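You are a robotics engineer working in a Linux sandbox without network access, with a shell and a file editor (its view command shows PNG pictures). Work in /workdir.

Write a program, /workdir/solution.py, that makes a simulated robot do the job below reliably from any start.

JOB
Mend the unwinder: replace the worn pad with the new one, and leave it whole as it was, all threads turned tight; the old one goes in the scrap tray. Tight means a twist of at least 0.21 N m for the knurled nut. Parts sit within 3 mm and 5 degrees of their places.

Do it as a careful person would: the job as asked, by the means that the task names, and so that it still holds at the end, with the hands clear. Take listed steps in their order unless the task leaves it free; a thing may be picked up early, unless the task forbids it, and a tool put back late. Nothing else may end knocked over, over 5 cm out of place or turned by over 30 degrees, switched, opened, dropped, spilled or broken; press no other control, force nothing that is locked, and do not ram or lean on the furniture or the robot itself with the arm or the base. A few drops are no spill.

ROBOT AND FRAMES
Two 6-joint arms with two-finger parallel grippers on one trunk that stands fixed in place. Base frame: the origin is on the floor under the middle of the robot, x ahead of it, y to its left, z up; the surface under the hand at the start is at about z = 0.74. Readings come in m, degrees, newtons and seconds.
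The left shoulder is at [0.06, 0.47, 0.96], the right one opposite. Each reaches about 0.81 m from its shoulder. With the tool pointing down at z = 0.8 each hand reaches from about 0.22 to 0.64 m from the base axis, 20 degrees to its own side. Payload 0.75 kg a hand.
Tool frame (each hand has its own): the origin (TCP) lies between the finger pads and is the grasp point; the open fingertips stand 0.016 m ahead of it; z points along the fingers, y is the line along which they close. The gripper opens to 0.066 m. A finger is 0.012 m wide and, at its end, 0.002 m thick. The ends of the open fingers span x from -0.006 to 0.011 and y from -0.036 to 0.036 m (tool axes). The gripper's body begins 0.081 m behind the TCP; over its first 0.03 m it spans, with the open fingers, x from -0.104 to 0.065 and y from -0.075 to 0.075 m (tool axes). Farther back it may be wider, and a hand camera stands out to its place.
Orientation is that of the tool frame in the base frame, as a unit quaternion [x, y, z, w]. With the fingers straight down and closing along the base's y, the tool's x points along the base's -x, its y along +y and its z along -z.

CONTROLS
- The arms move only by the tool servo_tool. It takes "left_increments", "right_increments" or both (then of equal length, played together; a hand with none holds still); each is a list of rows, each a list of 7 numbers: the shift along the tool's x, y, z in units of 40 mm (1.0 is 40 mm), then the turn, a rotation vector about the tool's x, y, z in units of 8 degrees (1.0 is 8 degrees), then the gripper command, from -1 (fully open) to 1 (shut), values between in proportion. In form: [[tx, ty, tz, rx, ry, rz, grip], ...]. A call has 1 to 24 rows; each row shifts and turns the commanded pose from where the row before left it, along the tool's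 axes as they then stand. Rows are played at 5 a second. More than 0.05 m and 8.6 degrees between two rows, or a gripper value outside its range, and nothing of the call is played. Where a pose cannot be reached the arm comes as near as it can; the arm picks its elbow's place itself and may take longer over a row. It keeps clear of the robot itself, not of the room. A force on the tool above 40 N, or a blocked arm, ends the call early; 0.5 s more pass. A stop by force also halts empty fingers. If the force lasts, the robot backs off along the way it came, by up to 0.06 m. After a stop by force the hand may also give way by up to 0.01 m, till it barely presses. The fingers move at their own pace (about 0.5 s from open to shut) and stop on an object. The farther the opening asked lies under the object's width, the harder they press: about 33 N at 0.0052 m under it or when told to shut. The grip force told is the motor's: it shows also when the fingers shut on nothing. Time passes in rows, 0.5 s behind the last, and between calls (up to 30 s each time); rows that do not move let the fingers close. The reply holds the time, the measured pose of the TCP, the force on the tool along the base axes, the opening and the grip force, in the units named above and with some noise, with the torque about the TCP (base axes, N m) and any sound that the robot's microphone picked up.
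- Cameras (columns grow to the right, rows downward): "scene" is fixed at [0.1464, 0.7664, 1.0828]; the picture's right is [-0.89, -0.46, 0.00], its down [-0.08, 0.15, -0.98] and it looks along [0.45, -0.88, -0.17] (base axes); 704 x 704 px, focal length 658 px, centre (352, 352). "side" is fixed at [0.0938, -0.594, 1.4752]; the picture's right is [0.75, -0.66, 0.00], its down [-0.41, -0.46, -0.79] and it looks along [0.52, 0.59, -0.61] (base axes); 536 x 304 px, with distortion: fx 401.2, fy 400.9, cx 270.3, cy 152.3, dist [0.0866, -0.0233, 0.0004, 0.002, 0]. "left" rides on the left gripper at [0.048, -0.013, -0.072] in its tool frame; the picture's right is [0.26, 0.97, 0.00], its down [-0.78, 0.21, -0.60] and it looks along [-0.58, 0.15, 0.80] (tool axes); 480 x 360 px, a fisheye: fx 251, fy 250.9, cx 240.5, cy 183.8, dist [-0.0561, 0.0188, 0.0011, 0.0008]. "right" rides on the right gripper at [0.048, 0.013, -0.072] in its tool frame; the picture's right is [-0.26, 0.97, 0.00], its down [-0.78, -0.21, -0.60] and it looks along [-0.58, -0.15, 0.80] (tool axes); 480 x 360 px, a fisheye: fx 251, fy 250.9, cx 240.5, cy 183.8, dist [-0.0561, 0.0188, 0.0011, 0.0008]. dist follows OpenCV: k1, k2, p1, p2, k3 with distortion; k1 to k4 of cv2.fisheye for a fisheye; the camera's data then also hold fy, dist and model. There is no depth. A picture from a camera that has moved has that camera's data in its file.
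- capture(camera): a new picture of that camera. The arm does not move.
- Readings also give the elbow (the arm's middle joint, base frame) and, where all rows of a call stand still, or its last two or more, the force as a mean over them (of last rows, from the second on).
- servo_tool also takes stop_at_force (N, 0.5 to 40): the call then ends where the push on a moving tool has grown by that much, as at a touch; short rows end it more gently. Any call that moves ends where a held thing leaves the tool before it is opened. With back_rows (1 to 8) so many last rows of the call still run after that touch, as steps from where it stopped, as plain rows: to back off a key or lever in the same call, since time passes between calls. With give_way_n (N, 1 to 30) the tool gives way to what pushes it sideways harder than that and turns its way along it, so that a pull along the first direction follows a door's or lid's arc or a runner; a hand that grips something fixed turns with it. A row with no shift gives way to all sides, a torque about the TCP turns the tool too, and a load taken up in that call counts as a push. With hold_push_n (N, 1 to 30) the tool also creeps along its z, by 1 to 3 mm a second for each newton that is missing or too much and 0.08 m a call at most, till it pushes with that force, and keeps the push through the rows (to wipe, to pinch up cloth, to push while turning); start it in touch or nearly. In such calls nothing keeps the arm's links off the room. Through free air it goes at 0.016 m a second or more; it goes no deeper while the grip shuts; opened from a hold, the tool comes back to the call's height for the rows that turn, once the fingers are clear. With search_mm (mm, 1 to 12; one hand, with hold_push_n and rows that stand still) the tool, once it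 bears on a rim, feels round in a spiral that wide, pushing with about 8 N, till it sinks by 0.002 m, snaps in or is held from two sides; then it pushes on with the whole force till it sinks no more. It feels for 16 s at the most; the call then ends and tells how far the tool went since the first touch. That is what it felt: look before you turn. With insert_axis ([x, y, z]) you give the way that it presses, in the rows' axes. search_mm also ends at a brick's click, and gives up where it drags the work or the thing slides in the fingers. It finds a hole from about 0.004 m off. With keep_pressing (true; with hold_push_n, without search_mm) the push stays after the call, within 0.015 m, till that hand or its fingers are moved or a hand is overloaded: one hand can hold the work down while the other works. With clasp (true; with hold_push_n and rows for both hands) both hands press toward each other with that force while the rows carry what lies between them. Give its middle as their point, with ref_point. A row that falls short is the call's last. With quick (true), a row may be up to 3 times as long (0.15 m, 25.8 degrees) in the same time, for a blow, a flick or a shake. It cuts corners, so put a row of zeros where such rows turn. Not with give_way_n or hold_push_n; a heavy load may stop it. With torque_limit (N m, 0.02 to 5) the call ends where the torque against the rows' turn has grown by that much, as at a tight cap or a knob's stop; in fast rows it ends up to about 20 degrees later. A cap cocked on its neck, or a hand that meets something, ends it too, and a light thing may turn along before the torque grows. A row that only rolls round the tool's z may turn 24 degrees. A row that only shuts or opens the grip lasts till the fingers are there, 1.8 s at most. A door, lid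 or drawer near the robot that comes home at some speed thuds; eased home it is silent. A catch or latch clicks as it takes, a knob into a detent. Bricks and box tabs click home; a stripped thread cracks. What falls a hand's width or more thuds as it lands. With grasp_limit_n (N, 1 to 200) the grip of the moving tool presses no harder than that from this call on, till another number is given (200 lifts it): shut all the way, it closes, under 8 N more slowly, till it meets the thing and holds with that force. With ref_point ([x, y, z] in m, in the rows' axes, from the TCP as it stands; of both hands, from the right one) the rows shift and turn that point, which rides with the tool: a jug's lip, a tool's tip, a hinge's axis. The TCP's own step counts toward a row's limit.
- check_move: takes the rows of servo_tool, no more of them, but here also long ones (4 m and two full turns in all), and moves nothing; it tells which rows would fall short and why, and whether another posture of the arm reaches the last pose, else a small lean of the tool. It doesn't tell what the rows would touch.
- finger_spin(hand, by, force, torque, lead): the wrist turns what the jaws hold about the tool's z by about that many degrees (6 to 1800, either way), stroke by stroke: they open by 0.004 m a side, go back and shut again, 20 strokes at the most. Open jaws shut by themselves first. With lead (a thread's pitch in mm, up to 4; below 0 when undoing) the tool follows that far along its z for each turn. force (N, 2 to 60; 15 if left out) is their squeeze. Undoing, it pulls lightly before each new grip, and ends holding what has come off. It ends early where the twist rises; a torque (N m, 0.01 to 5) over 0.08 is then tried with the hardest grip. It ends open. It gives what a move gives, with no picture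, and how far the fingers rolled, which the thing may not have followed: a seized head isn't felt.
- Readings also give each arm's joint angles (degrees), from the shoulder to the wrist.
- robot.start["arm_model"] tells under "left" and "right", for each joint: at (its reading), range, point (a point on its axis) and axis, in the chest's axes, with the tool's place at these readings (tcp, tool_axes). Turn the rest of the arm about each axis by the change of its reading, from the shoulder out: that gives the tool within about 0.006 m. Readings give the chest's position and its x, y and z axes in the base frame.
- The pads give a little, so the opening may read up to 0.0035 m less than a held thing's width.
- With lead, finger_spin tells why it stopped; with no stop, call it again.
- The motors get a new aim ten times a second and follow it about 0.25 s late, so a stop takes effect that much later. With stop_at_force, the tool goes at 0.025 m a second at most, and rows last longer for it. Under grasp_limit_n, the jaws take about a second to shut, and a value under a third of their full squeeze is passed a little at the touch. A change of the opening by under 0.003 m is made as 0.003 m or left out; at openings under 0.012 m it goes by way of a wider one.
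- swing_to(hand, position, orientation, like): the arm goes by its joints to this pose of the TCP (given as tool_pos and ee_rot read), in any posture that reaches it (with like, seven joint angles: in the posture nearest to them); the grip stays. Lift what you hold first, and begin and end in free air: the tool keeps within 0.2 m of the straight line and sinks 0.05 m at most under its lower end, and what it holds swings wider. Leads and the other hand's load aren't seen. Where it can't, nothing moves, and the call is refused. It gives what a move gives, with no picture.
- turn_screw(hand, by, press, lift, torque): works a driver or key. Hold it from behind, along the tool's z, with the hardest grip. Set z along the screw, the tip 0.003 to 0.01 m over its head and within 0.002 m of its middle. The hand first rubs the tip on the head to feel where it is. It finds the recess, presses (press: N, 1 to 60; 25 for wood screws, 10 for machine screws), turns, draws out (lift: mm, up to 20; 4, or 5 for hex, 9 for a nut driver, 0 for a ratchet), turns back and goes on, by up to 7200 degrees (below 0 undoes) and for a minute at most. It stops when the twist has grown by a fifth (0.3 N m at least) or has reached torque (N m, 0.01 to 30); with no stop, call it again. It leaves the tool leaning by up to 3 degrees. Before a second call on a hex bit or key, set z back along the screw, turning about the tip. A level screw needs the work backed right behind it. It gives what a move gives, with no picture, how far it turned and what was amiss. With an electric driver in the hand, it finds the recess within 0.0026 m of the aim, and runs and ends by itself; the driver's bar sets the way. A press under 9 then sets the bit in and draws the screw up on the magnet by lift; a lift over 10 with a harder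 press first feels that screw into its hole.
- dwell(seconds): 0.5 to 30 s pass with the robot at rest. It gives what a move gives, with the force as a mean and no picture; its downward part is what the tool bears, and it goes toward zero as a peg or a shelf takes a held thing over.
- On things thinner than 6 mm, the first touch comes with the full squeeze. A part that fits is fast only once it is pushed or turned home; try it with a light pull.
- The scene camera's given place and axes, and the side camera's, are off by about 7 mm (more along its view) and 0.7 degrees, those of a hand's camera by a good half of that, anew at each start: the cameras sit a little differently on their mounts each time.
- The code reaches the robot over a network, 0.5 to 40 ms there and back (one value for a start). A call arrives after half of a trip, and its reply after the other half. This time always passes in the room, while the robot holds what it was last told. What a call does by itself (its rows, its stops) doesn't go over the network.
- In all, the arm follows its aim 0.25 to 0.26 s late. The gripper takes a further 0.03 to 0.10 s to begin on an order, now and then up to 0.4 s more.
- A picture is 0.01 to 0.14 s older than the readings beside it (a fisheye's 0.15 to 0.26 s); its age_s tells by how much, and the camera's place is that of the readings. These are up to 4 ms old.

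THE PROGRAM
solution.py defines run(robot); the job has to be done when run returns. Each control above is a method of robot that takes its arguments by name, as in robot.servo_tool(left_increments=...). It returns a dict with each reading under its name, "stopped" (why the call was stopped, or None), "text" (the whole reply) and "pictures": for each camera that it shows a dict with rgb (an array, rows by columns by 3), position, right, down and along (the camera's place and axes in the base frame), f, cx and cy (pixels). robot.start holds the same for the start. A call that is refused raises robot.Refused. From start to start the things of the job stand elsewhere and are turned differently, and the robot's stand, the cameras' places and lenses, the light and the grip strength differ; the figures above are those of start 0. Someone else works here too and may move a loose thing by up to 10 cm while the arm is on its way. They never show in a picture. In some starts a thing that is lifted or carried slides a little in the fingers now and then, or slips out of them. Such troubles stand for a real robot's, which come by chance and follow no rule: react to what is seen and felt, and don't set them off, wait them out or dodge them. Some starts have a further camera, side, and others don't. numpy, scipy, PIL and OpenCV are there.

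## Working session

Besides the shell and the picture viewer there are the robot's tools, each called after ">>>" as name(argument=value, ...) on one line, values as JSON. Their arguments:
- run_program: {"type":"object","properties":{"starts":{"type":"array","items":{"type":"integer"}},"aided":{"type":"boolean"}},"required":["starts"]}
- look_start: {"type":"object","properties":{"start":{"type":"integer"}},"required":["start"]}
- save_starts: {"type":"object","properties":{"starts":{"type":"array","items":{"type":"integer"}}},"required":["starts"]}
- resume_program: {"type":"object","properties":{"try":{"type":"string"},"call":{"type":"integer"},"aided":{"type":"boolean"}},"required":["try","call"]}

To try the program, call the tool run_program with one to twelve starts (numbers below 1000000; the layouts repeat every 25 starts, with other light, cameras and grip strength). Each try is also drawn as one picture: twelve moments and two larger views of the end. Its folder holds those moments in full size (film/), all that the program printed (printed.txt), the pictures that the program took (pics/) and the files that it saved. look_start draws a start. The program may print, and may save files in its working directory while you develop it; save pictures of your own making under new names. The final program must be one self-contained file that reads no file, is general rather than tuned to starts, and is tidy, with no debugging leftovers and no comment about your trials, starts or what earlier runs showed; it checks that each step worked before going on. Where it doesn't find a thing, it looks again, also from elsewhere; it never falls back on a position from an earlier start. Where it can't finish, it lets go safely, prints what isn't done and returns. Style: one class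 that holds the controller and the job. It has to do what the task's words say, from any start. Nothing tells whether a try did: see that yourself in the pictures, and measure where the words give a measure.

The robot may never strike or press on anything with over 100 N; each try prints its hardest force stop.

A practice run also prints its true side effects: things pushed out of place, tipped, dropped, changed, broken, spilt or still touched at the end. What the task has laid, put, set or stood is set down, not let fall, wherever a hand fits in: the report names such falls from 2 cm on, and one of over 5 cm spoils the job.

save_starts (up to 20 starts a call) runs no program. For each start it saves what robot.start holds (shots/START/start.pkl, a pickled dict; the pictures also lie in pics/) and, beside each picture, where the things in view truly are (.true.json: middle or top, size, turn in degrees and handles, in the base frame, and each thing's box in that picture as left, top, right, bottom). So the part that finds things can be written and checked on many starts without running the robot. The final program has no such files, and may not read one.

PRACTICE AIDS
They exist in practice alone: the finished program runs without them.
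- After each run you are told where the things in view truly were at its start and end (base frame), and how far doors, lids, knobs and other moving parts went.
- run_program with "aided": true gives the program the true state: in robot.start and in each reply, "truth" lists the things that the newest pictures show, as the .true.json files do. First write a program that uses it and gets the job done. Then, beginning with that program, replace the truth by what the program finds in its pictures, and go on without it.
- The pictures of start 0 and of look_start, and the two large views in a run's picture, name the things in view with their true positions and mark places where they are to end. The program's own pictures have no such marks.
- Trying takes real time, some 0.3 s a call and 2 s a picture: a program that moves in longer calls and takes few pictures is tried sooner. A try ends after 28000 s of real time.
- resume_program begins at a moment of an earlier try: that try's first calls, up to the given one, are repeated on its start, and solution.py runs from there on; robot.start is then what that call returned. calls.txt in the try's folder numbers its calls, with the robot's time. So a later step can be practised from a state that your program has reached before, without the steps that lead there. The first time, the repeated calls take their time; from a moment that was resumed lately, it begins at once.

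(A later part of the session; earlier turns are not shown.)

```bash
cd /workdir; mkdir -p tmp; cat > tmp/summ.py <<'E'
import pickle,json,glob,numpy as np
for s in range(40):
    d=pickle.load(open(f'shots/{s}/start.pkl','rb'))
    th={}
    for f in glob.glob(f'shots/{s}/pics/*.true.json'):
        for t in json.load(open(f))['things']: th[t['name']]=t
    print(s, list(d['pictures']), 'L',d['left_tool_pos'],'R',d['right_tool_pos'], 'scene',d['pictures']['scene']['position'], d['pictures']['scene']['rgb'].shape,d['pictures']['left']['rgb'].shape,d['pictures']['left']['f'], d['chest position'])
    for n,t in th.items():
        print('    ',n,t.get('centre',t.get('top')),t['size'],t['yaw'],t.get('foot_top_z'))
E
python3 tmp/summ.py | head -230
```

```text
0 ['scene', 'right', 'left', 'side'] L [0.301, 0.1864, 1.1169] R [0.268, -0.1064, 1.075] scene [0.1464 0.7664 1.0828] (704, 704, 3) (360, 480, 3) 251.0 [-0.0001, -0.0001, 0.9601]
     new pad [0.441, 0.047, 0.745] [0.052, 0.052, 0.01] -116.0 [0.74, 0.75]
     reel plate [0.522, 0.099, 0.794] [0.09, 0.09, 0.024] -84.0 [0.782, 0.806]
     bonding tape reel [0.522, 0.099, 0.797] [0.056, 0.056, 0.022] -84.0 [0.786, 0.808]
     reel cheek [0.522, 0.099, 0.816] [0.084, 0.084, 0.017] -84.0 [0.808, 0.825]
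     knurled nut [0.522, 0.099, 0.832] [0.03, 0.03, 0.015] -84.0 [0.825, 0.84]
     scrap tray [0.578, -0.247, 0.743] [0.094, 0.094] -84.0 None
1 ['scene', 'right', 'left', 'side'] L [0.3436, 0.0768, 0.9965] R [0.3407, -0.2416, 1.0776] scene [ 0.1095 -0.8861  1.1756] (704, 704, 3) (360, 480, 3) 251.0 [0.0001, 0.0001, 0.9601]
     new pad [0.478, 0.11, 0.745] [0.052, 0.052, 0.01] -148.0 [0.74, 0.75]
     reel plate [0.497, -0.066, 0.794] [0.09, 0.09, 0.024] -105.0 [0.782, 0.806]
     bonding tape reel [0.497, -0.066, 0.797] [0.056, 0.056, 0.022] -105.0 [0.786, 0.808]
     reel cheek [0.497, -0.066, 0.816] [0.084, 0.084, 0.017] -105.0 [0.808, 0.825]
     knurled nut [0.497, -0.066, 0.832] [0.03, 0.03, 0.015] -105.0 [0.825, 0.84]
     scrap tray [0.427, -0.409, 0.751] [0.11, 0.11, 0.022] -105.0 [0.74, 0.762]
     leaflet [0.689, -0.22, 0.873] [0.42, 0.193, 0.265] -97.0 [0.74, 1.005]
2 ['scene', 'right', 'left', 'side'] L [0.2992, 0.1878, 1.0892] R [0.3354, -0.1075, 1.0379] scene [-0.1982  0.4475  1.1148] (704, 704, 3) (360, 480, 3) 251.0 [-0.0001, -0.0, 0.9601]
     new pad [0.399, 0.029, 0.745] [0.052, 0.052, 0.01] -37.0 [0.74, 0.75]
     reel plate [0.494, 0.123, 0.794] [0.09, 0.09, 0.024] -84.0 [0.782, 0.806]
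     bonding tape reel [0.494, 0.123, 0.797] [0.056, 0.056, 0.022] -84.0 [0.786, 0.808]
     reel cheek [0.494, 0.123, 0.816] [0.084, 0.084, 0.017] -84.0 [0.808, 0.825]
     knurled nut [0.494, 0.123, 0.832] [0.03, 0.03, 0.015] -84.0 [0.825, 0.84]
     worn pad [0.494, 0.123, 0.777] [0.052, 0.052, 0.01] -84.0 [0.772, 0.782]
     scrap tray [0.553, -0.223, 0.751] [0.11, 0.11, 0.022] -84.0 [0.74, 0.762]
3 ['scene', 'right', 'left', 'side'] L [0.3271, 0.2606, 1.0889] R [0.2863, -0.0339, 1.07] scene [ 0.0334 -1.0096  1.3619] (704, 704, 3) (360, 480, 3) 251.0 [0.0, -0.0, 0.96]
     new pad [0.396, 0.279, 0.745] [0.052, 0.052, 0.01] 96.0 [0.74, 0.75]
     reel plate [0.542, 0.14, 0.794] [0.09, 0.09, 0.024] -78.0 [0.782, 0.806]
     bonding tape reel [0.542, 0.14, 0.797] [0.056, 0.056, 0.022] -78.0 [0.786, 0.808]
     reel cheek [0.542, 0.14, 0.816] [0.084, 0.084, 0.017] -78.0 [0.808, 0.825]
     knurled nut [0.542, 0.14, 0.832] [0.03, 0.03, 0.015] -78.0 [0.825, 0.84]
     scrap tray [0.637, -0.197, 0.743] [0.094, 0.094] -78.0 None
4 ['scene', 'right', 'left', 'side'] L [0.3991, 0.2795, 1.0717] R [0.3349, -0.1065, 0.9973] scene [ 0.0623 -0.6779  1.11  ] (704, 704, 3) (360, 480, 3) 251.0 [-0.0, 0.0001, 0.9599]
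     new pad [0.592, 0.196, 0.745] [0.052, 0.052, 0.01] 101.0 [0.74, 0.75]
     reel plate [0.496, 0.142, 0.794] [0.09, 0.09, 0.024] -82.0 [0.782, 0.806]
     bonding tape reel [0.496, 0.142, 0.797] [0.056, 0.056, 0.022] -82.0 [0.786, 0.808]
     reel cheek [0.496, 0.142, 0.816] [0.084, 0.084, 0.017] -82.0 [0.808, 0.825]
     knurled nut [0.496, 0.142, 0.832] [0.03, 0.03, 0.015] -82.0 [0.825, 0.84]
     worn pad [0.496, 0.142, 0.777] [0.052, 0.052, 0.01] -82.0 [0.772, 0.782]
     scrap tray [0.567, -0.202, 0.751] [0.11, 0.11, 0.022] -82.0 [0.74, 0.762]
     leaflet [0.742, 0.292, 0.873] [0.42, 0.193, 0.265] -85.0 [0.74, 1.005]
5 ['scene', 'right', 'left', 'side'] L [0.3433, 0.2375, 1.0716] R [0.3517, -0.0207, 0.996] scene [ 0.3061 -0.6823  1.1243] (704, 704, 3) (360, 480, 3) 251.0 [-0.0001, 0.0001, 0.96]
     new pad [0.543, 0.327, 0.745] [0.052, 0.052, 0.01] -13.0 [0.74, 0.75]
     reel plate [0.495, 0.2, 0.794] [0.09, 0.09, 0.024] -77.0 [0.782, 0.806]
     bonding tape reel [0.495, 0.2, 0.797] [0.056, 0.056, 0.022] -77.0 [0.786, 0.808]
     reel cheek [0.495, 0.2, 0.816] [0.084, 0.084, 0.017] -77.0 [0.808, 0.825]
     knurled nut [0.495, 0.2, 0.832] [0.03, 0.03, 0.015] -77.0 [0.825, 0.84]
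     worn pad [0.495, 0.2, 0.777] [0.052, 0.052, 0.01] -77.0 [0.772, 0.782]
     scrap tray [0.593, -0.136, 0.751] [0.11, 0.11, 0.022] -77.0 [0.74, 0.762]
6 ['scene', 'right', 'left', 'side'] L [0.3777, 0.415, 1.0218] R [0.287, 0.0236, 0.9956] scene [ 0.6456 -0.946   1.3743] (704, 704, 3) (360, 480, 3) 251.0 [-0.0, 0.0001, 0.96]
     new pad [0.493, 0.293, 0.745] [0.052, 0.052, 0.01] 38.0 [0.74, 0.75]
     reel plate [0.416, 0.246, 0.794] [0.09, 0.09, 0.024] -59.0 [0.782, 0.806]
     bonding tape reel [0.416, 0.246, 0.797] [0.056, 0.056, 0.022] -59.0 [0.786, 0.808]
     reel cheek [0.416, 0.246, 0.816] [0.084, 0.084, 0.017] -59.0 [0.808, 0.825]
     knurled nut [0.416, 0.246, 0.832] [0.03, 0.03, 0.015] -59.0 [0.825, 0.84]
     scrap tray [0.612, -0.044, 0.751] [0.11, 0.11, 0.022] -59.0 [0.74, 0.762]
     leaflet [0.676, 0.471, 0.873] [0.42, 0.193, 0.265] -55.0 [0.74, 1.005]
7 ['scene', 'right', 'left', 'side'] L [0.2931, 0.1989, 1.097] R [0.3475, -0.0551, 0.9967] scene [ 0.1378 -0.6948  1.1877] (704, 704, 3) (360, 480, 3) 251.0 [-0.0001, -0.0001, 0.96]
     new pad [0.484, 0.293, 0.745] [0.052, 0.052, 0.01] 40.0 [0.74, 0.75]
     reel plate [0.485, 0.142, 0.794] [0.09, 0.09, 0.024] -76.0 [0.782, 0.806]
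     bonding tape reel [0.485, 0.142, 0.797] [0.056, 0.056, 0.022] -76.0 [0.786, 0.808]
     reel cheek [0.485, 0.142, 0.816] [0.084, 0.084, 0.017] -76.0 [0.808, 0.825]
     knurled nut [0.485, 0.142, 0.832] [0.03, 0.03, 0.015] -76.0 [0.825, 0.84]
     scrap tray [0.587, -0.193, 0.751] [0.11, 0.11, 0.022] -76.0 [0.74, 0.762]
     leaflet [0.702, 0.156, 0.873] [0.42, 0.193, 0.265] -78.0 [0.74, 1.005]
8 ['scene', 'right', 'left', 'side'] L [0.293, 0.198, 1.12] R [0.3333, -0.1131, 0.9975] scene [0.0995 0.7669 1.1284] (704, 704, 3) (360, 480, 3) 251.0 [-0.0001, 0.0, 0.9599]
     new pad [0.39, 0.127, 0.745] [0.052, 0.052, 0.01] 53.0 [0.74, 0.75]
     reel plate [0.483, 0.104, 0.794] [0.09, 0.09, 0.024] -82.0 [0.782, 0.806]
     bonding tape reel [0.483, 0.104, 0.797] [0.056, 0.056, 0.022] -82.0 [0.786, 0.808]
     reel cheek [0.483, 0.104, 0.816] [0.084, 0.084, 0.017] -82.0 [0.808, 0.825]
     knurled nut [0.483, 0.104, 0.832] [0.03, 0.03, 0.015] -82.0 [0.825, 0.84]
     scrap tray [0.551, -0.24, 0.751] [0.11, 0.11, 0.022] -82.0 [0.74, 0.762]
9 ['scene', 'right', 'left', 'side'] L [0.4022, 0.2616, 1.0183] R [0.321, -0.1438, 0.9973] scene [ 0.5018 -0.8764  1.1448] (704, 704, 3) (360, 480, 3) 251.0 [-0.0001, -0.0, 0.9601]
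     new pad [0.247, 0.099, 0.745] [0.052, 0.052, 0.01] -41.0 [0.74, 0.75]
     reel plate [0.479, 0.095, 0.794] [0.09, 0.09, 0.024] -75.0 [0.782, 0.806]
     bonding tape reel [0.479, 0.095, 0.797] [0.056, 0.056, 0.022] -75.0 [0.786, 0.808]
     reel cheek [0.479, 0.095, 0.816] [0.084, 0.084, 0.017] -75.0 [0.808, 0.825]
     knurled nut [0.479, 0.095, 0.832] [0.03, 0.03, 0.015] -75.0 [0.825, 0.84]
     scrap tray [0.587, -0.239, 0.751] [0.11, 0.11, 0.022] -75.0 [0.74, 0.762]
     leaflet [0.749, 0.157, 0.873] [0.42, 0.193, 0.265] -72.0 [0.74, 1.005]
10 ['scene', 'right', 'left', 'side'] L [0.3618, 0.2088, 1.0189] R [0.2808, -0.0619, 1.0527] scene [ 0.2259 -1.4587  1.4555] (704, 704, 3) (360, 480, 3) 251.0 [0.0001, 0.0002, 0.9599]
     new pad [0.424, 0.212, 0.745] [0.052, 0.052, 0.01] -82.0 [0.74, 0.75]
     reel plate [0.467, 0.109, 0.794] [0.09, 0.09, 0.024] -80.0 [0.782, 0.806]
     bonding tape reel [0.467, 0.109, 0.797] [0.056, 0.056, 0.022] -80.0 [0.786, 0.808]
     reel cheek [0.467, 0.109, 0.816] [0.084, 0.084, 0.017] -80.0 [0.808, 0.825]
     knurled nut [0.467, 0.109, 0.832] [0.03, 0.03, 0.015] -80.0 [0.825, 0.84]
     scrap tray [0.55, -0.231, 0.751] [0.11, 0.11, 0.022] -80.0 [0.74, 0.762]
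11 ['scene', 'right', 'left', 'side'] L [0.3528, 0.224, 1.0646] R [0.3395, -0.0908, 0.9966] scene [ 0.2811 -0.8004  1.0673] (704, 704, 3) (360, 480, 3) 251.0 [-0.0, 0.0, 0.9599]
     new pad [0.402, 0.332, 0.745] [0.052, 0.052, 0.01] -151.0 [0.74, 0.75]
     reel plate [0.471, 0.084, 0.794] [0.09, 0.09, 0.024] -79.0 [0.782, 0.806]
     bonding tape reel [0.471, 0.084, 0.797] [0.056, 0.056, 0.022] -79.0 [0.786, 0.808]
     reel cheek [0.471, 0.084, 0.816] [0.084, 0.084, 0.017] -79.0 [0.808, 0.825]
     knurled nut [0.471, 0.084, 0.832] [0.03, 0.03, 0.015] -79.0 [0.825, 0.84]
     worn pad [0.471, 0.084, 0.777] [0.052, 0.052, 0.01] -79.0 [0.772, 0.782]
     scrap tray [0.555, -0.256, 0.751] [0.11, 0.11, 0.022] -79.0 [0.74, 0.762]
12 ['scene', 'right', 'left', 'side'] L [0.2617, 0.1239, 1.0964] R [0.3279, -0.1295, 1.0302] scene [0.3173 0.8456 1.0929] (704, 704, 3) (360, 480, 3) 251.0 [-0.0001, -0.0001, 0.9601]
     new pad [0.426, 0.245, 0.745] [0.052, 0.052, 0.01] -38.0 [0.74, 0.75]
     reel plate [0.497, 0.104, 0.794] [0.09, 0.09, 0.024] -85.0 [0.782, 0.806]
     bonding tape reel [0.497, 0.104, 0.797] [0.056, 0.056, 0.022] -85.0 [0.786, 0.808]
     reel cheek [0.497, 0.104, 0.816] [0.084, 0.084, 0.017] -85.0 [0.808, 0.825]
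     knurled nut [0.497, 0.104, 0.832] [0.03, 0.03, 0.015] -85.0 [0.825, 0.84]
     scrap tray [0.547, -0.243, 0.751] [0.11, 0.11, 0.022] -85.0 [0.74, 0.762]
13 ['scene', 'right', 'left', 'side'] L [0.2599, 0.1259, 1.0756] R [0.3336, -0.1141, 1.0302] scene [0.2465 0.7472 1.1066] (704, 704, 3) (360, 480, 3) 251.0 [0.0, 0.0002, 0.9598]
     new pad [0.507, 0.181, 0.745] [0.052, 0.052, 0.01] 72.0 [0.74, 0.75]
     reel plate [0.509, 0.089, 0.794] [0.09, 0.09, 0.024] -75.0 [0.782, 0.806]
     bonding tape reel [0.509, 0.089, 0.797] [0.056, 0.056, 0.022] -75.0 [0.786, 0.808]
     reel cheek [0.509, 0.089, 0.816] [0.084, 0.084, 0.017] -75.0 [0.808, 0.825]
     knurled nut [0.509, 0.089, 0.832] [0.03, 0.03, 0.015] -75.0 [0.825, 0.84]
     scrap tray [0.617, -0.244, 0.751] [0.11, 0.11, 0.022] -75.0 [0.74, 0.762]
14 ['scene', 'right', 'left', 'side'] L [0.3383, 0.245, 1.0739] R [0.3396, -0.0909, 0.9964] scene [0.0384 0.735  1.2081] (704, 704, 3) (360, 480, 3) 251.0 [0.0, -0.0001, 0.9599]
     new pad [0.397, 0.252, 0.745] [0.052, 0.052, 0.01] 80.0 [0.74, 0.75]
     reel plate [0.506, 0.163, 0.794] [0.09, 0.09, 0.024] -77.0 [0.782, 0.806]
     bonding tape reel [0.506, 0.163, 0.797] [0.056, 0.056, 0.022] -77.0 [0.786, 0.808]
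     reel cheek [0.506, 0.163, 0.816] [0.084, 0.084, 0.017] -77.0 [0.808, 0.825]
     knurled nut [0.506, 0.163, 0.832] [0.03, 0.03, 0.015] -77.0 [0.825, 0.84]
     scrap tray [0.601, -0.175, 0.751] [0.11, 0.11, 0.022] -77.0 [0.74, 0.762]
15 ['scene', 'right', 'left', 'side'] L [0.3046, 0.1784, 1.0945] R [0.3401, -0.0916, 0.9965] scene [-0.0276  0.6945  1.1474] (704, 704, 3) (360, 480, 3) 251.0 [-0.0, 0.0, 0.9601]
     new pad [0.539, 0.246, 0.745] [0.052, 0.052, 0.01] -61.0 [0.74, 0.75]
     reel plate [0.529, 0.127, 0.794] [0.09, 0.09, 0.024] -86.0 [0.782, 0.806]
     bonding tape reel [0.529, 0.127, 0.797] [0.056, 0.056, 0.022] -86.0 [0.786, 0.808]
     reel cheek [0.529, 0.127, 0.816] [0.084, 0.084, 0.017] -86.0 [0.808, 0.825]
     knurled nut [0.529, 0.127, 0.832] [0.03, 0.03, 0.015] -86.0 [0.825, 0.84]
     scrap tray [0.575, -0.221, 0.751] [0.11, 0.11, 0.022] -86.0 [0.74, 0.762]
16 ['scene', 'right', 'left', 'side'] L [0.3423, 0.2392, 1.0292] R [0.3523, -0.0279, 1.0331] scene [ 0.2401 -0.7272  1.1395] (704, 704, 3) (360, 480, 3) 251.0 [-0.0, -0.0001, 0.96]
     new pad [0.422, 0.26, 0.745] [0.052, 0.052, 0.01] -71.0 [0.74, 0.75]
     reel plate [0.506, 0.171, 0.794] [0.09, 0.09, 0.024] -82.0 [0.782, 0.806]
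     bonding tape reel [0.506, 0.171, 0.797] [0.056, 0.056, 0.022] -82.0 [0.786, 0.808]
     reel cheek [0.506, 0.171, 0.816] [0.084, 0.084, 0.017] -82.0 [0.808, 0.825]
     knurled nut [0.506, 0.171, 0.832] [0.03, 0.03, 0.015] -82.0 [0.825, 0.84]
     worn pad [0.506, 0.171, 0.777] [0.052, 0.052, 0.01] -82.0 [0.772, 0.782]
     scrap tray [0.571, -0.173, 0.751] [0.11, 0.11, 0.022] -82.0 [0.74, 0.762]
17 ['scene', 'right', 'left', 'side'] L [0.3146, 0.1598, 1.0756] R [0.3425, -0.0802, 0.9963] scene [ 0.3352 -1.1183  1.3158] (704, 704, 3) (360, 480, 3) 251.0 [0.0002, 0.0001, 0.9601]
     new pad [0.463, 0.209, 0.745] [0.052, 0.052, 0.01] -83.0 [0.74, 0.75]
     reel plate [0.49, 0.087, 0.794] [0.09, 0.09, 0.024] -85.0 [0.782, 0.806]
     bonding tape reel [0.49, 0.087, 0.797] [0.056, 0.056, 0.022] -85.0 [0.786, 0.808]
     reel cheek [0.49, 0.087, 0.816] [0.084, 0.084, 0.017] -85.0 [0.808, 0.825]
     knurled nut [0.49, 0.087, 0.832] [0.03, 0.03, 0.015] -85.0 [0.825, 0.84]
     scrap tray [0.543, -0.259, 0.751] [0.11, 0.11, 0.022] -85.0 [0.74, 0.762]
18 ['scene', 'right', 'left', 'side'] L [0.2905, 0.202, 1.12] R [0.3472, -0.0513, 0.9964] scene [ 0.6035 -0.7398  1.0956] (704, 704, 3) (360, 480, 3) 251.0 [-0.0, 0.0, 0.96]
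     new pad [0.538, 0.272, 0.745] [0.052, 0.052, 0.01] 147.0 [0.74, 0.75]
     reel plate [0.477, 0.164, 0.794] [0.09, 0.09, 0.024] -77.0 [0.782, 0.806]
     bonding tape reel [0.477, 0.164, 0.797] [0.056, 0.056, 0.022] -77.0 [0.786, 0.808]
     reel cheek [0.477, 0.164, 0.816] [0.084, 0.084, 0.017] -77.0 [0.808, 0.825]
     knurled nut [0.477, 0.164, 0.832] [0.03, 0.03, 0.015] -77.0 [0.825, 0.84]
     worn pad [0.477, 0.164, 0.777] [0.052, 0.052, 0.01] -77.0 [0.772, 0.782]
     scrap tray [0.575, -0.173, 0.751] [0.11, 0.11, 0.022] -77.0 [0.74, 0.762]
19 ['scene', 'right', 'left', 'side'] L [0.3175, 0.1549, 1.0566] R [0.3417, -0.0889, 1.0388] scene [0.272  0.7463 1.0604] (704, 704, 3) (360, 480, 3) 251.0 [0.0, 0.0, 0.96]
     new pad [0.529, 0.206, 0.745] [0.052, 0.052, 0.01] -89.0 [0.74, 0.75]
     reel plate [0.519, 0.118, 0.794] [0.09, 0.09, 0.024] -88.0 [0.782, 0.806]
     bonding tape reel [0.519, 0.118, 0.797] [0.056, 0.056, 0.022] -88.0 [0.786, 0.808]
     reel cheek [0.519, 0.118, 0.816] [0.084, 0.084, 0.017] -88.0 [0.808, 0.825]
     knurled nut [0.519, 0.118, 0.832] [0.03, 0.03, 0.015] -88.0 [0.825, 0.84]
     worn pad [0.519, 0.118, 0.777] [0.052, 0.052, 0.01] -88.0 [0.772, 0.782]
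     scrap tray [0.552, -0.231, 0.751] [0.11, 0.11, 0.022] -88.0 [0.74, 0.762]
20 ['scene', 'right', 'left', 'side'] L [0.3434, 0.2375, 1.0294] R [0.2835, -0.0532, 1.0449] scene [ 0.0906 -0.6784  1.1496] (704, 704, 3) (360, 480, 3) 251.0 [-0.0, 0.0, 0.96]
     new pad [0.598, 0.176, 0.745] [0.052, 0.052, 0.01] -167.0 [0.74, 0.75]
     reel plate [0.489, 0.147, 0.794] [0.09, 0.09, 0.024] -80.0 [0.782, 0.806]
     bonding tape reel [0.489, 0.147, 0.797] [0.056, 0.056, 0.022] -80.0 [0.786, 0.808]
     reel cheek [0.489, 0.147, 0.816] [0.084, 0.084, 0.017] -80.0 [0.808, 0.825]
     knurled nut [0.489, 0.147, 0.832] [0.03, 0.03, 0.015] -80.0 [0.825, 0.84]
     worn pad [0.489, 0.147, 0.777] [0.052, 0.052, 0.01] -80.0 [0.772, 0.782]
     scrap tray [0.571, -0.194, 0.751] [0.11, 0.11, 0.022] -80.0 [0.74, 0.762]
21 ['scene', 'right', 'left', 'side'] L [0.346, 0.2338, 1.0764] R [0.3501, -0.0349, 0.996] scene [ 0.214  -1.3548  1.4722] (704, 704, 3) (360, 480, 3) 251.0 [0.0, 0.0, 0.9601]
     new pad [0.531, 0.321, 0.745] [0.052, 0.052, 0.01] -142.0 [0.74, 0.75]
     reel plate [0.538, 0.203, 0.794] [0.09, 0.09, 0.024] -83.0 [0.782, 0.806]
     bonding tape reel [0.538, 0.203, 0.797] [0.056, 0.056, 0.022] -83.0 [0.786, 0.808]
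     reel cheek [0.538, 0.203, 0.816] [0.084, 0.084, 0.017] -83.0 [0.808, 0.825]
     knurled nut [0.538, 0.203, 0.832] [0.03, 0.03, 0.015] -83.0 [0.825, 0.84]
     scrap tray [0.602, -0.142, 0.751] [0.11, 0.11, 0.022] -83.0 [0.74, 0.762]
22 ['scene', 'right', 'left', 'side'] L [0.3139, 0.4833, 1.052] R [0.2873, 0.0254, 0.9953] scene [ 0.2273 -0.6504  1.0721] (704, 704, 3) (360, 480, 3) 251.0 [-0.0, 0.0, 0.9599]
     new pad [0.287, 0.262, 0.745] [0.052, 0.052, 0.01] 73.0 [0.74, 0.75]
     reel plate [0.368, 0.343, 0.794] [0.09, 0.09, 0.024] -53.0 [0.782, 0.806]
     bonding tape reel [0.368, 0.343, 0.797] [0.056, 0.056, 0.022] -53.0 [0.786, 0.808]
     reel cheek [0.368, 0.343, 0.816] [0.084, 0.084, 0.017] -53.0 [0.808, 0.825]
     knurled nut [0.368, 0.343, 0.832] [0.03, 0.03, 0.015] -53.0 [0.825, 0.84]
     worn pad [0.368, 0.343, 0.777] [0.052, 0.052, 0.01] -53.0 [0.772, 0.782]
     scrap tray [0.594, 0.074, 0.751] [0.11, 0.11, 0.022] -53.0 [0.74, 0.762]
     leaflet [0.492, 0.5, 0.873] [0.42, 0.193, 0.265] -63.0 [0.74, 1.005]
23 ['scene', 'right', 'left', 'side'] L [0.3652, 0.2022, 1.0395] R [0.2807, -0.0648, 1.0505] scene [ 0.366  -0.7928  1.1852] (704, 704, 3) (360, 480, 3) 251.0 [-0.0001, -0.0001, 0.9601]
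     new pad [0.397, 0.168, 0.745] [0.052, 0.052, 0.01] -57.0 [0.74, 0.75]
     reel plate [0.487, 0.131, 0.794] [0.09, 0.09, 0.024] -80.0 [0.782, 0.806]
     bonding tape reel [0.487, 0.131, 0.797] [0.056, 0.056, 0.022] -80.0 [0.786, 0.808]
     reel cheek [0.487, 0.131, 0.816] [0.084, 0.084, 0.017] -80.0 [0.808, 0.825]
     knurled nut [0.487, 0.131, 0.832] [0.03, 0.03, 0.015] -80.0 [0.825, 0.84]
     scrap tray [0.57, -0.209, 0.743] [0.094, 0.094] -80.0 None
     leaflet [0.747, 0.16, 0.873] [0.42, 0.193, 0.265] -63.0 [0.74, 1.005]
24 ['scene', 'right', 'left', 'side'] L [0.3301, 0.2567, 1.121] R [0.3481, -0.0539, 1.0267] scene [ 0.3619 -1.053   1.319 ] (704, 704, 3) (360, 480, 3) 251.0 [-0.0001, -0.0001, 0.96]
     new pad [0.485, 0.313, 0.745] [0.052, 0.052, 0.01] 4.0 [0.74, 0.75]
     reel plate [0.538, 0.155, 0.794] [0.09, 0.09, 0.024] -82.0 [0.782, 0.806]
     bonding tape reel [0.538, 0.155, 0.797] [0.056, 0.056, 0.022] -82.0 [0.786, 0.808]
     reel cheek [0.538, 0.155, 0.816] [0.084, 0.084, 0.017] -82.0 [0.808, 0.825]
     knurled nut [0.538, 0.155, 0.832] [0.03, 0.03, 0.015] -82.0 [0.825, 0.84]
     scrap tray [0.605, -0.189, 0.751] [0.11, 0.11, 0.022] -82.0 [0.74, 0.762]
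25 ['scene', 'right', 'left', 'side'] L [0.301, 0.1868, 1.1235] R [0.3346, -0.1085, 0.9972] scene [-0.1478 -0.9948  1.3313] (704, 704, 3) (360, 480, 3) 251.0 [0.0001, 0.0001, 0.96]
     new pad [0.441, 0.047, 0.745] [0.052, 0.052, 0.01] -116.0 [0.74, 0.75]
     reel plate [0.522, 0.099, 0.794] [0.09, 0.09, 0.024] -84.0 [0.782, 0.806]
     bonding tape reel [0.522, 0.099, 0.797] [0.056, 0.056, 0.022] -84.0 [0.786, 0.808]
     reel cheek [0.522, 0.099, 0.816] [0.084, 0.084, 0.017] -84.0 [0.808, 0.825]
     knurled nut [0.522, 0.099, 0.832] [0.03, 0.03, 0.015] -84.0 [0.825, 0.84]
     scrap tray [0.577, -0.247, 0.751] [0.11, 0.11, 0.022] -84.0 [0.74, 0.762]
26 ['scene', 'right', 'left', 'side'] L [0.3407, 0.09, 0.9967] R [0.3592, -0.2121, 1.0555] scene [ 0.1036 -0.9053  1.0909] (704, 704, 3) (360, 480, 3) 251.0 [0.0001, 0.0, 0.9601]
     new pad [0.478, 0.11, 0.745] [0.052, 0.052, 0.01] -148.0 [0.74, 0.75]
     reel plate [0.497, -0.066, 0.794] [0.09, 0.09, 0.024] -105.0 [0.782, 0.806]
     bonding tape reel [0.497, -0.066, 0.797] [0.056, 0.056, 0.022] -105.0 [0.786, 0.808]
     reel cheek [0.497, -0.066, 0.816] [0.084, 0.084, 0.017] -105.0 [0.808, 0.825]
     knurled nut [0.497, -0.066, 0.832] [0.03, 0.03, 0.015] -105.0 [0.825, 0.84]
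     worn pad [0.497, -0.066, 0.777] [0.052, 0.052, 0.01] -105.0 [0.772, 0.782]
     scrap tray [0.427, -0.409, 0.751] [0.11, 0.11, 0.022] -105.0 [0.74, 0.762]
     leaflet [0.689, -0.22, 0.873] [0.42, 0.193, 0.265] -97.0 [0.74, 1.005]
27 ['scene', 'right', 'left', 'side'] L [0.3057, 0.1776, 1.1183] R [0.3357, -0.1047, 0.9972] scene [0.0564 0.6203 1.1905] (704, 704, 3) (360, 480, 3) 251.0 [-0.0, -0.0, 0.9601]
     new pad [0.399, 0.029, 0.745] [0.052, 0.052, 0.01] -37.0 [0.74, 0.75]
     reel plate [0.494, 0.123, 0.794] [0.09, 0.09, 0.024] -84.0 [0.782, 0.806]
     bonding tape reel [0.494, 0.123, 0.797] [0.056, 0.056, 0.022] -84.0 [0.786, 0.808]
     reel cheek [0.494, 0.123, 0.816] [0.084, 0.084, 0.017] -84.0 [0.808, 0.825]
     knurled nut [0.494, 0.123, 0.832] [0.03, 0.03, 0.015] -84.0 [0.825, 0.84]
     scrap tray [0.553, -0.223, 0.751] [0.11, 0.11, 0.022] -84.0 [0.74, 0.762]
28 ['scene', 'right', 'left', 'side'] L [0.2802, 0.2166, 1.1235] R [0.2853, -0.042, 1.0751] scene [ 0.0416 -0.6639  1.1963] (704, 704, 3) (360, 480, 3) 251.0 [0.0001, 0.0, 0.9599]
     new pad [0.396, 0.279, 0.745] [0.052, 0.052, 0.01] 96.0 [0.74, 0.75]
     reel plate [0.542, 0.14, 0.794] [0.09, 0.09, 0.024] -78.0 [0.782, 0.806]
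     bonding tape reel [0.542, 0.14, 0.797] [0.056, 0.056, 0.022] -78.0 [0.786, 0.808]
     reel cheek [0.542, 0.14, 0.816] [0.084, 0.084, 0.017] -78.0 [0.808, 0.825]
     knurled nut [0.542, 0.14, 0.832] [0.03, 0.03, 0.015] -78.0 [0.825, 0.84]
     scrap tray [0.637, -0.197, 0.743] [0.094, 0.094] -78.0 None
29 ['scene', 'right', 'left', 'side'] L [0.3369, 0.2479, 1.1015] R [0.3482, -0.0517, 0.9966] scene [0.0747 0.8355 1.0662] (704, 704, 3) (360, 480, 3) 251.0 [0.0001, -0.0003, 0.96]
     new pad [0.592, 0.196, 0.745] [0.052, 0.052, 0.01] 101.0 [0.74, 0.75]
     reel plate [0.496, 0.142, 0.794] [0.09, 0.09, 0.024] -82.0 [0.782, 0.806]
     bonding tape reel [0.496, 0.142, 0.797] [0.056, 0.056, 0.022] -82.0 [0.786, 0.808]
     reel cheek [0.496, 0.142, 0.816] [0.084, 0.084, 0.017] -82.0 [0.808, 0.825]
     knurled nut [0.496, 0.142, 0.832] [0.03, 0.03, 0.015] -82.0 [0.825, 0.84]
     worn pad [0.496, 0.142, 0.777] [0.052, 0.052, 0.01] -82.0 [0.772, 0.782]
     scrap tray [0.567, -0.202, 0.751] [0.11, 0.11, 0.022] -82.0 [0.74, 0.762]
30 ['scene', 'right', 'left', 'side'] L [0.3812, 0.3058, 1.0329] R [0.3471, -0.0581, 1.0191] scene [0.2217 0.7934 1.1401] (704, 704, 3) (360, 480, 3) 251.0 [0.0002, -0.0001, 0.96]Exception ignored on flushing sys.stdout:
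BrokenPipeError: [Errno 32] Broken pipe
```

```bash
cd /workdir; python3 -c "
from PIL import Image
im=Image.open('shots/0/pics/000_scene.png'); 
im.crop((0,270,280,570)).resize((1120,1200),Image.LANCZOS).save('tmp/a.png')
im.crop((250,400,450,560)).resize((1200,960),Image.LANCZOS).save('tmp/b.png')
"
```

```text
(no output)
```

View /workdir/tmp/a.png

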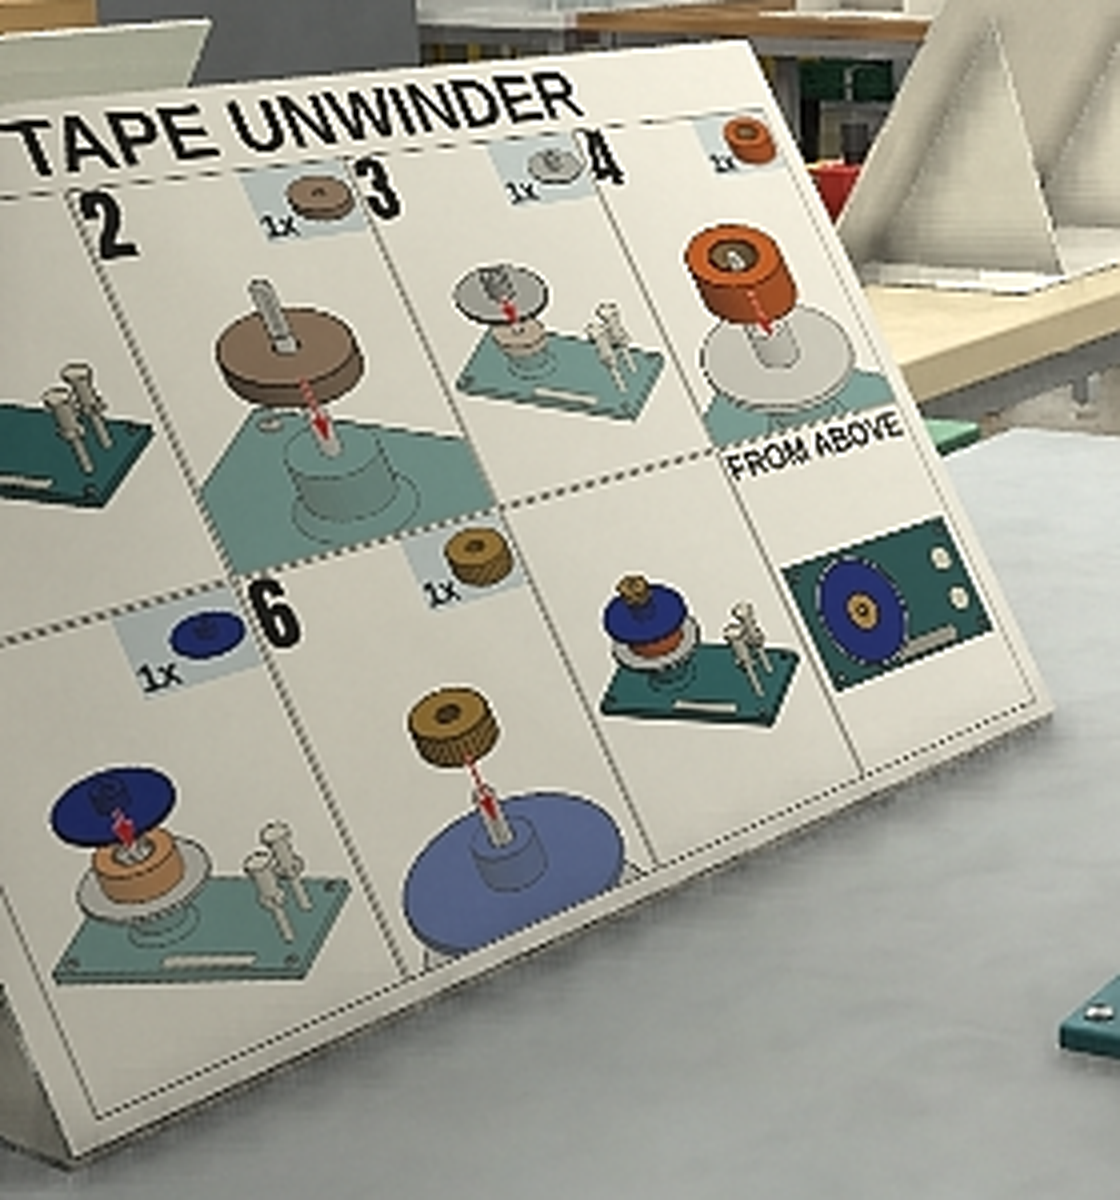

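View /workdir/tmp/b.png

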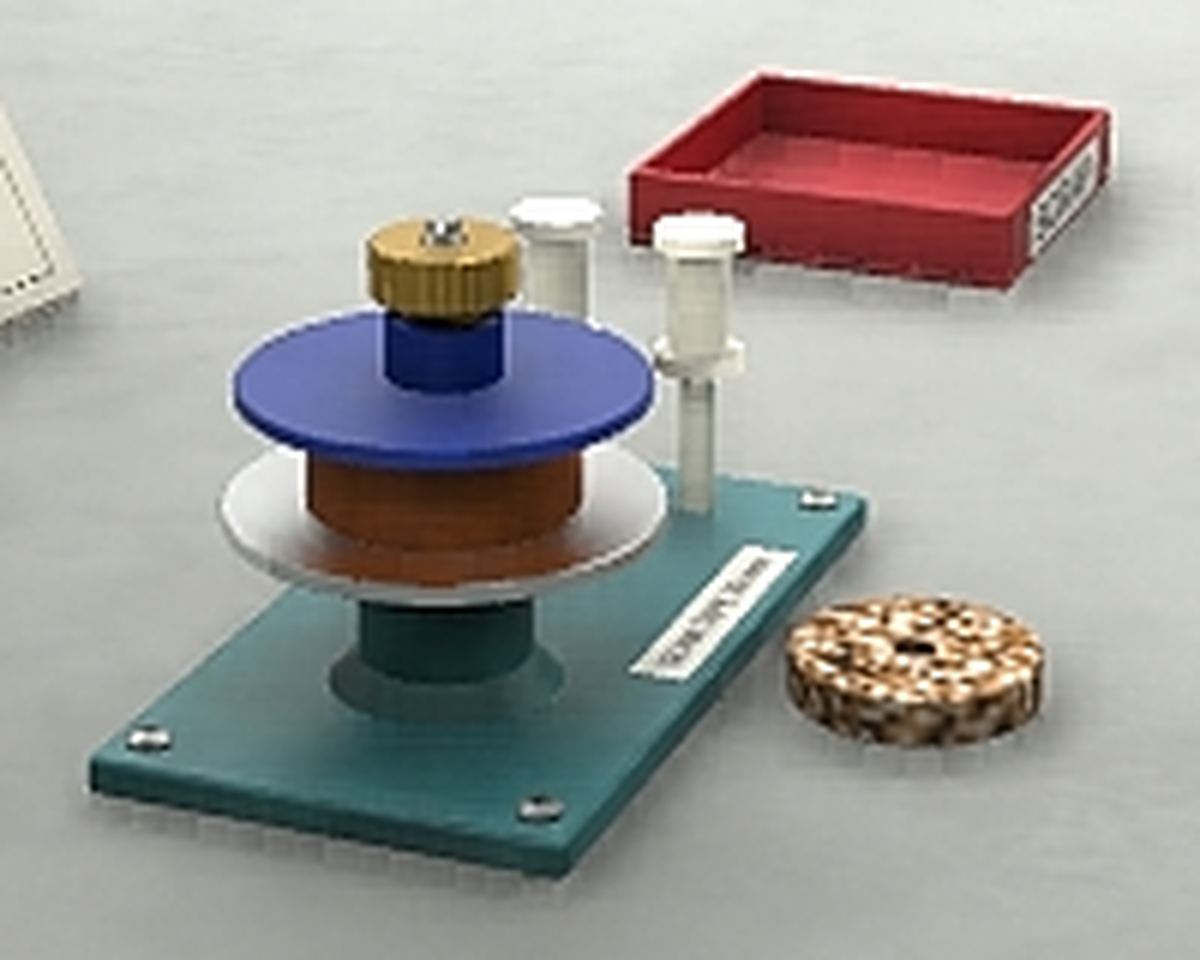

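```bash
cd /workdir; cat > tmp/mont.py <<'E'
import pickle,json,glob,numpy as np,cv2
def proj(p,X):
    d=np.array(X)-p['position']; return p['cx']+p['f']*(d@p['right'])/(d@p['along']),p['cy']+p['f']*(d@p['down'])/(d@p['along']),d@p['along']
tiles=[];t2=[]
for s in range(30):
    d=pickle.load(open(f'shots/{s}/start.pkl','rb'))
    th={}
    for f in glob.glob(f'shots/{s}/pics/*.true.json'):
        for t in json.load(open(f))['things']: th[t['name']]=t
    p=d['pictures']['scene']
    u,v,z=proj(p,th['reel plate']['centre'])
    h=int(0.11*p['f']/z)
    im=cv2.getRectSubPix(p['rgb'],(2*h,2*h),(u,v))
    im=cv2.resize(im,(300,300),interpolation=cv2.INTER_CUBIC); cv2.putText(im,str(s),(5,20),0,0.7,(255,0,0),2)
    tiles.append(im)
    im=cv2.resize(p['rgb'],(352,352),interpolation=cv2.INTER_AREA); cv2.putText(im,str(s),(5,20),0,0.7,(255,0,0),2); t2.append(im)
cv2.imwrite('tmp/a.png',np.vstack([np.hstack(tiles[i*6:i*6+6]) for i in range(5)])[...,::-1])
cv2.imwrite('tmp/b.png',np.vstack([np.hstack(t2[i*5:i*5+5]) for i in range(5)])[...,::-1])
E
python3 tmp/mont.py;python3 tmp/summ.py | grep -c side
```

```text
40
```

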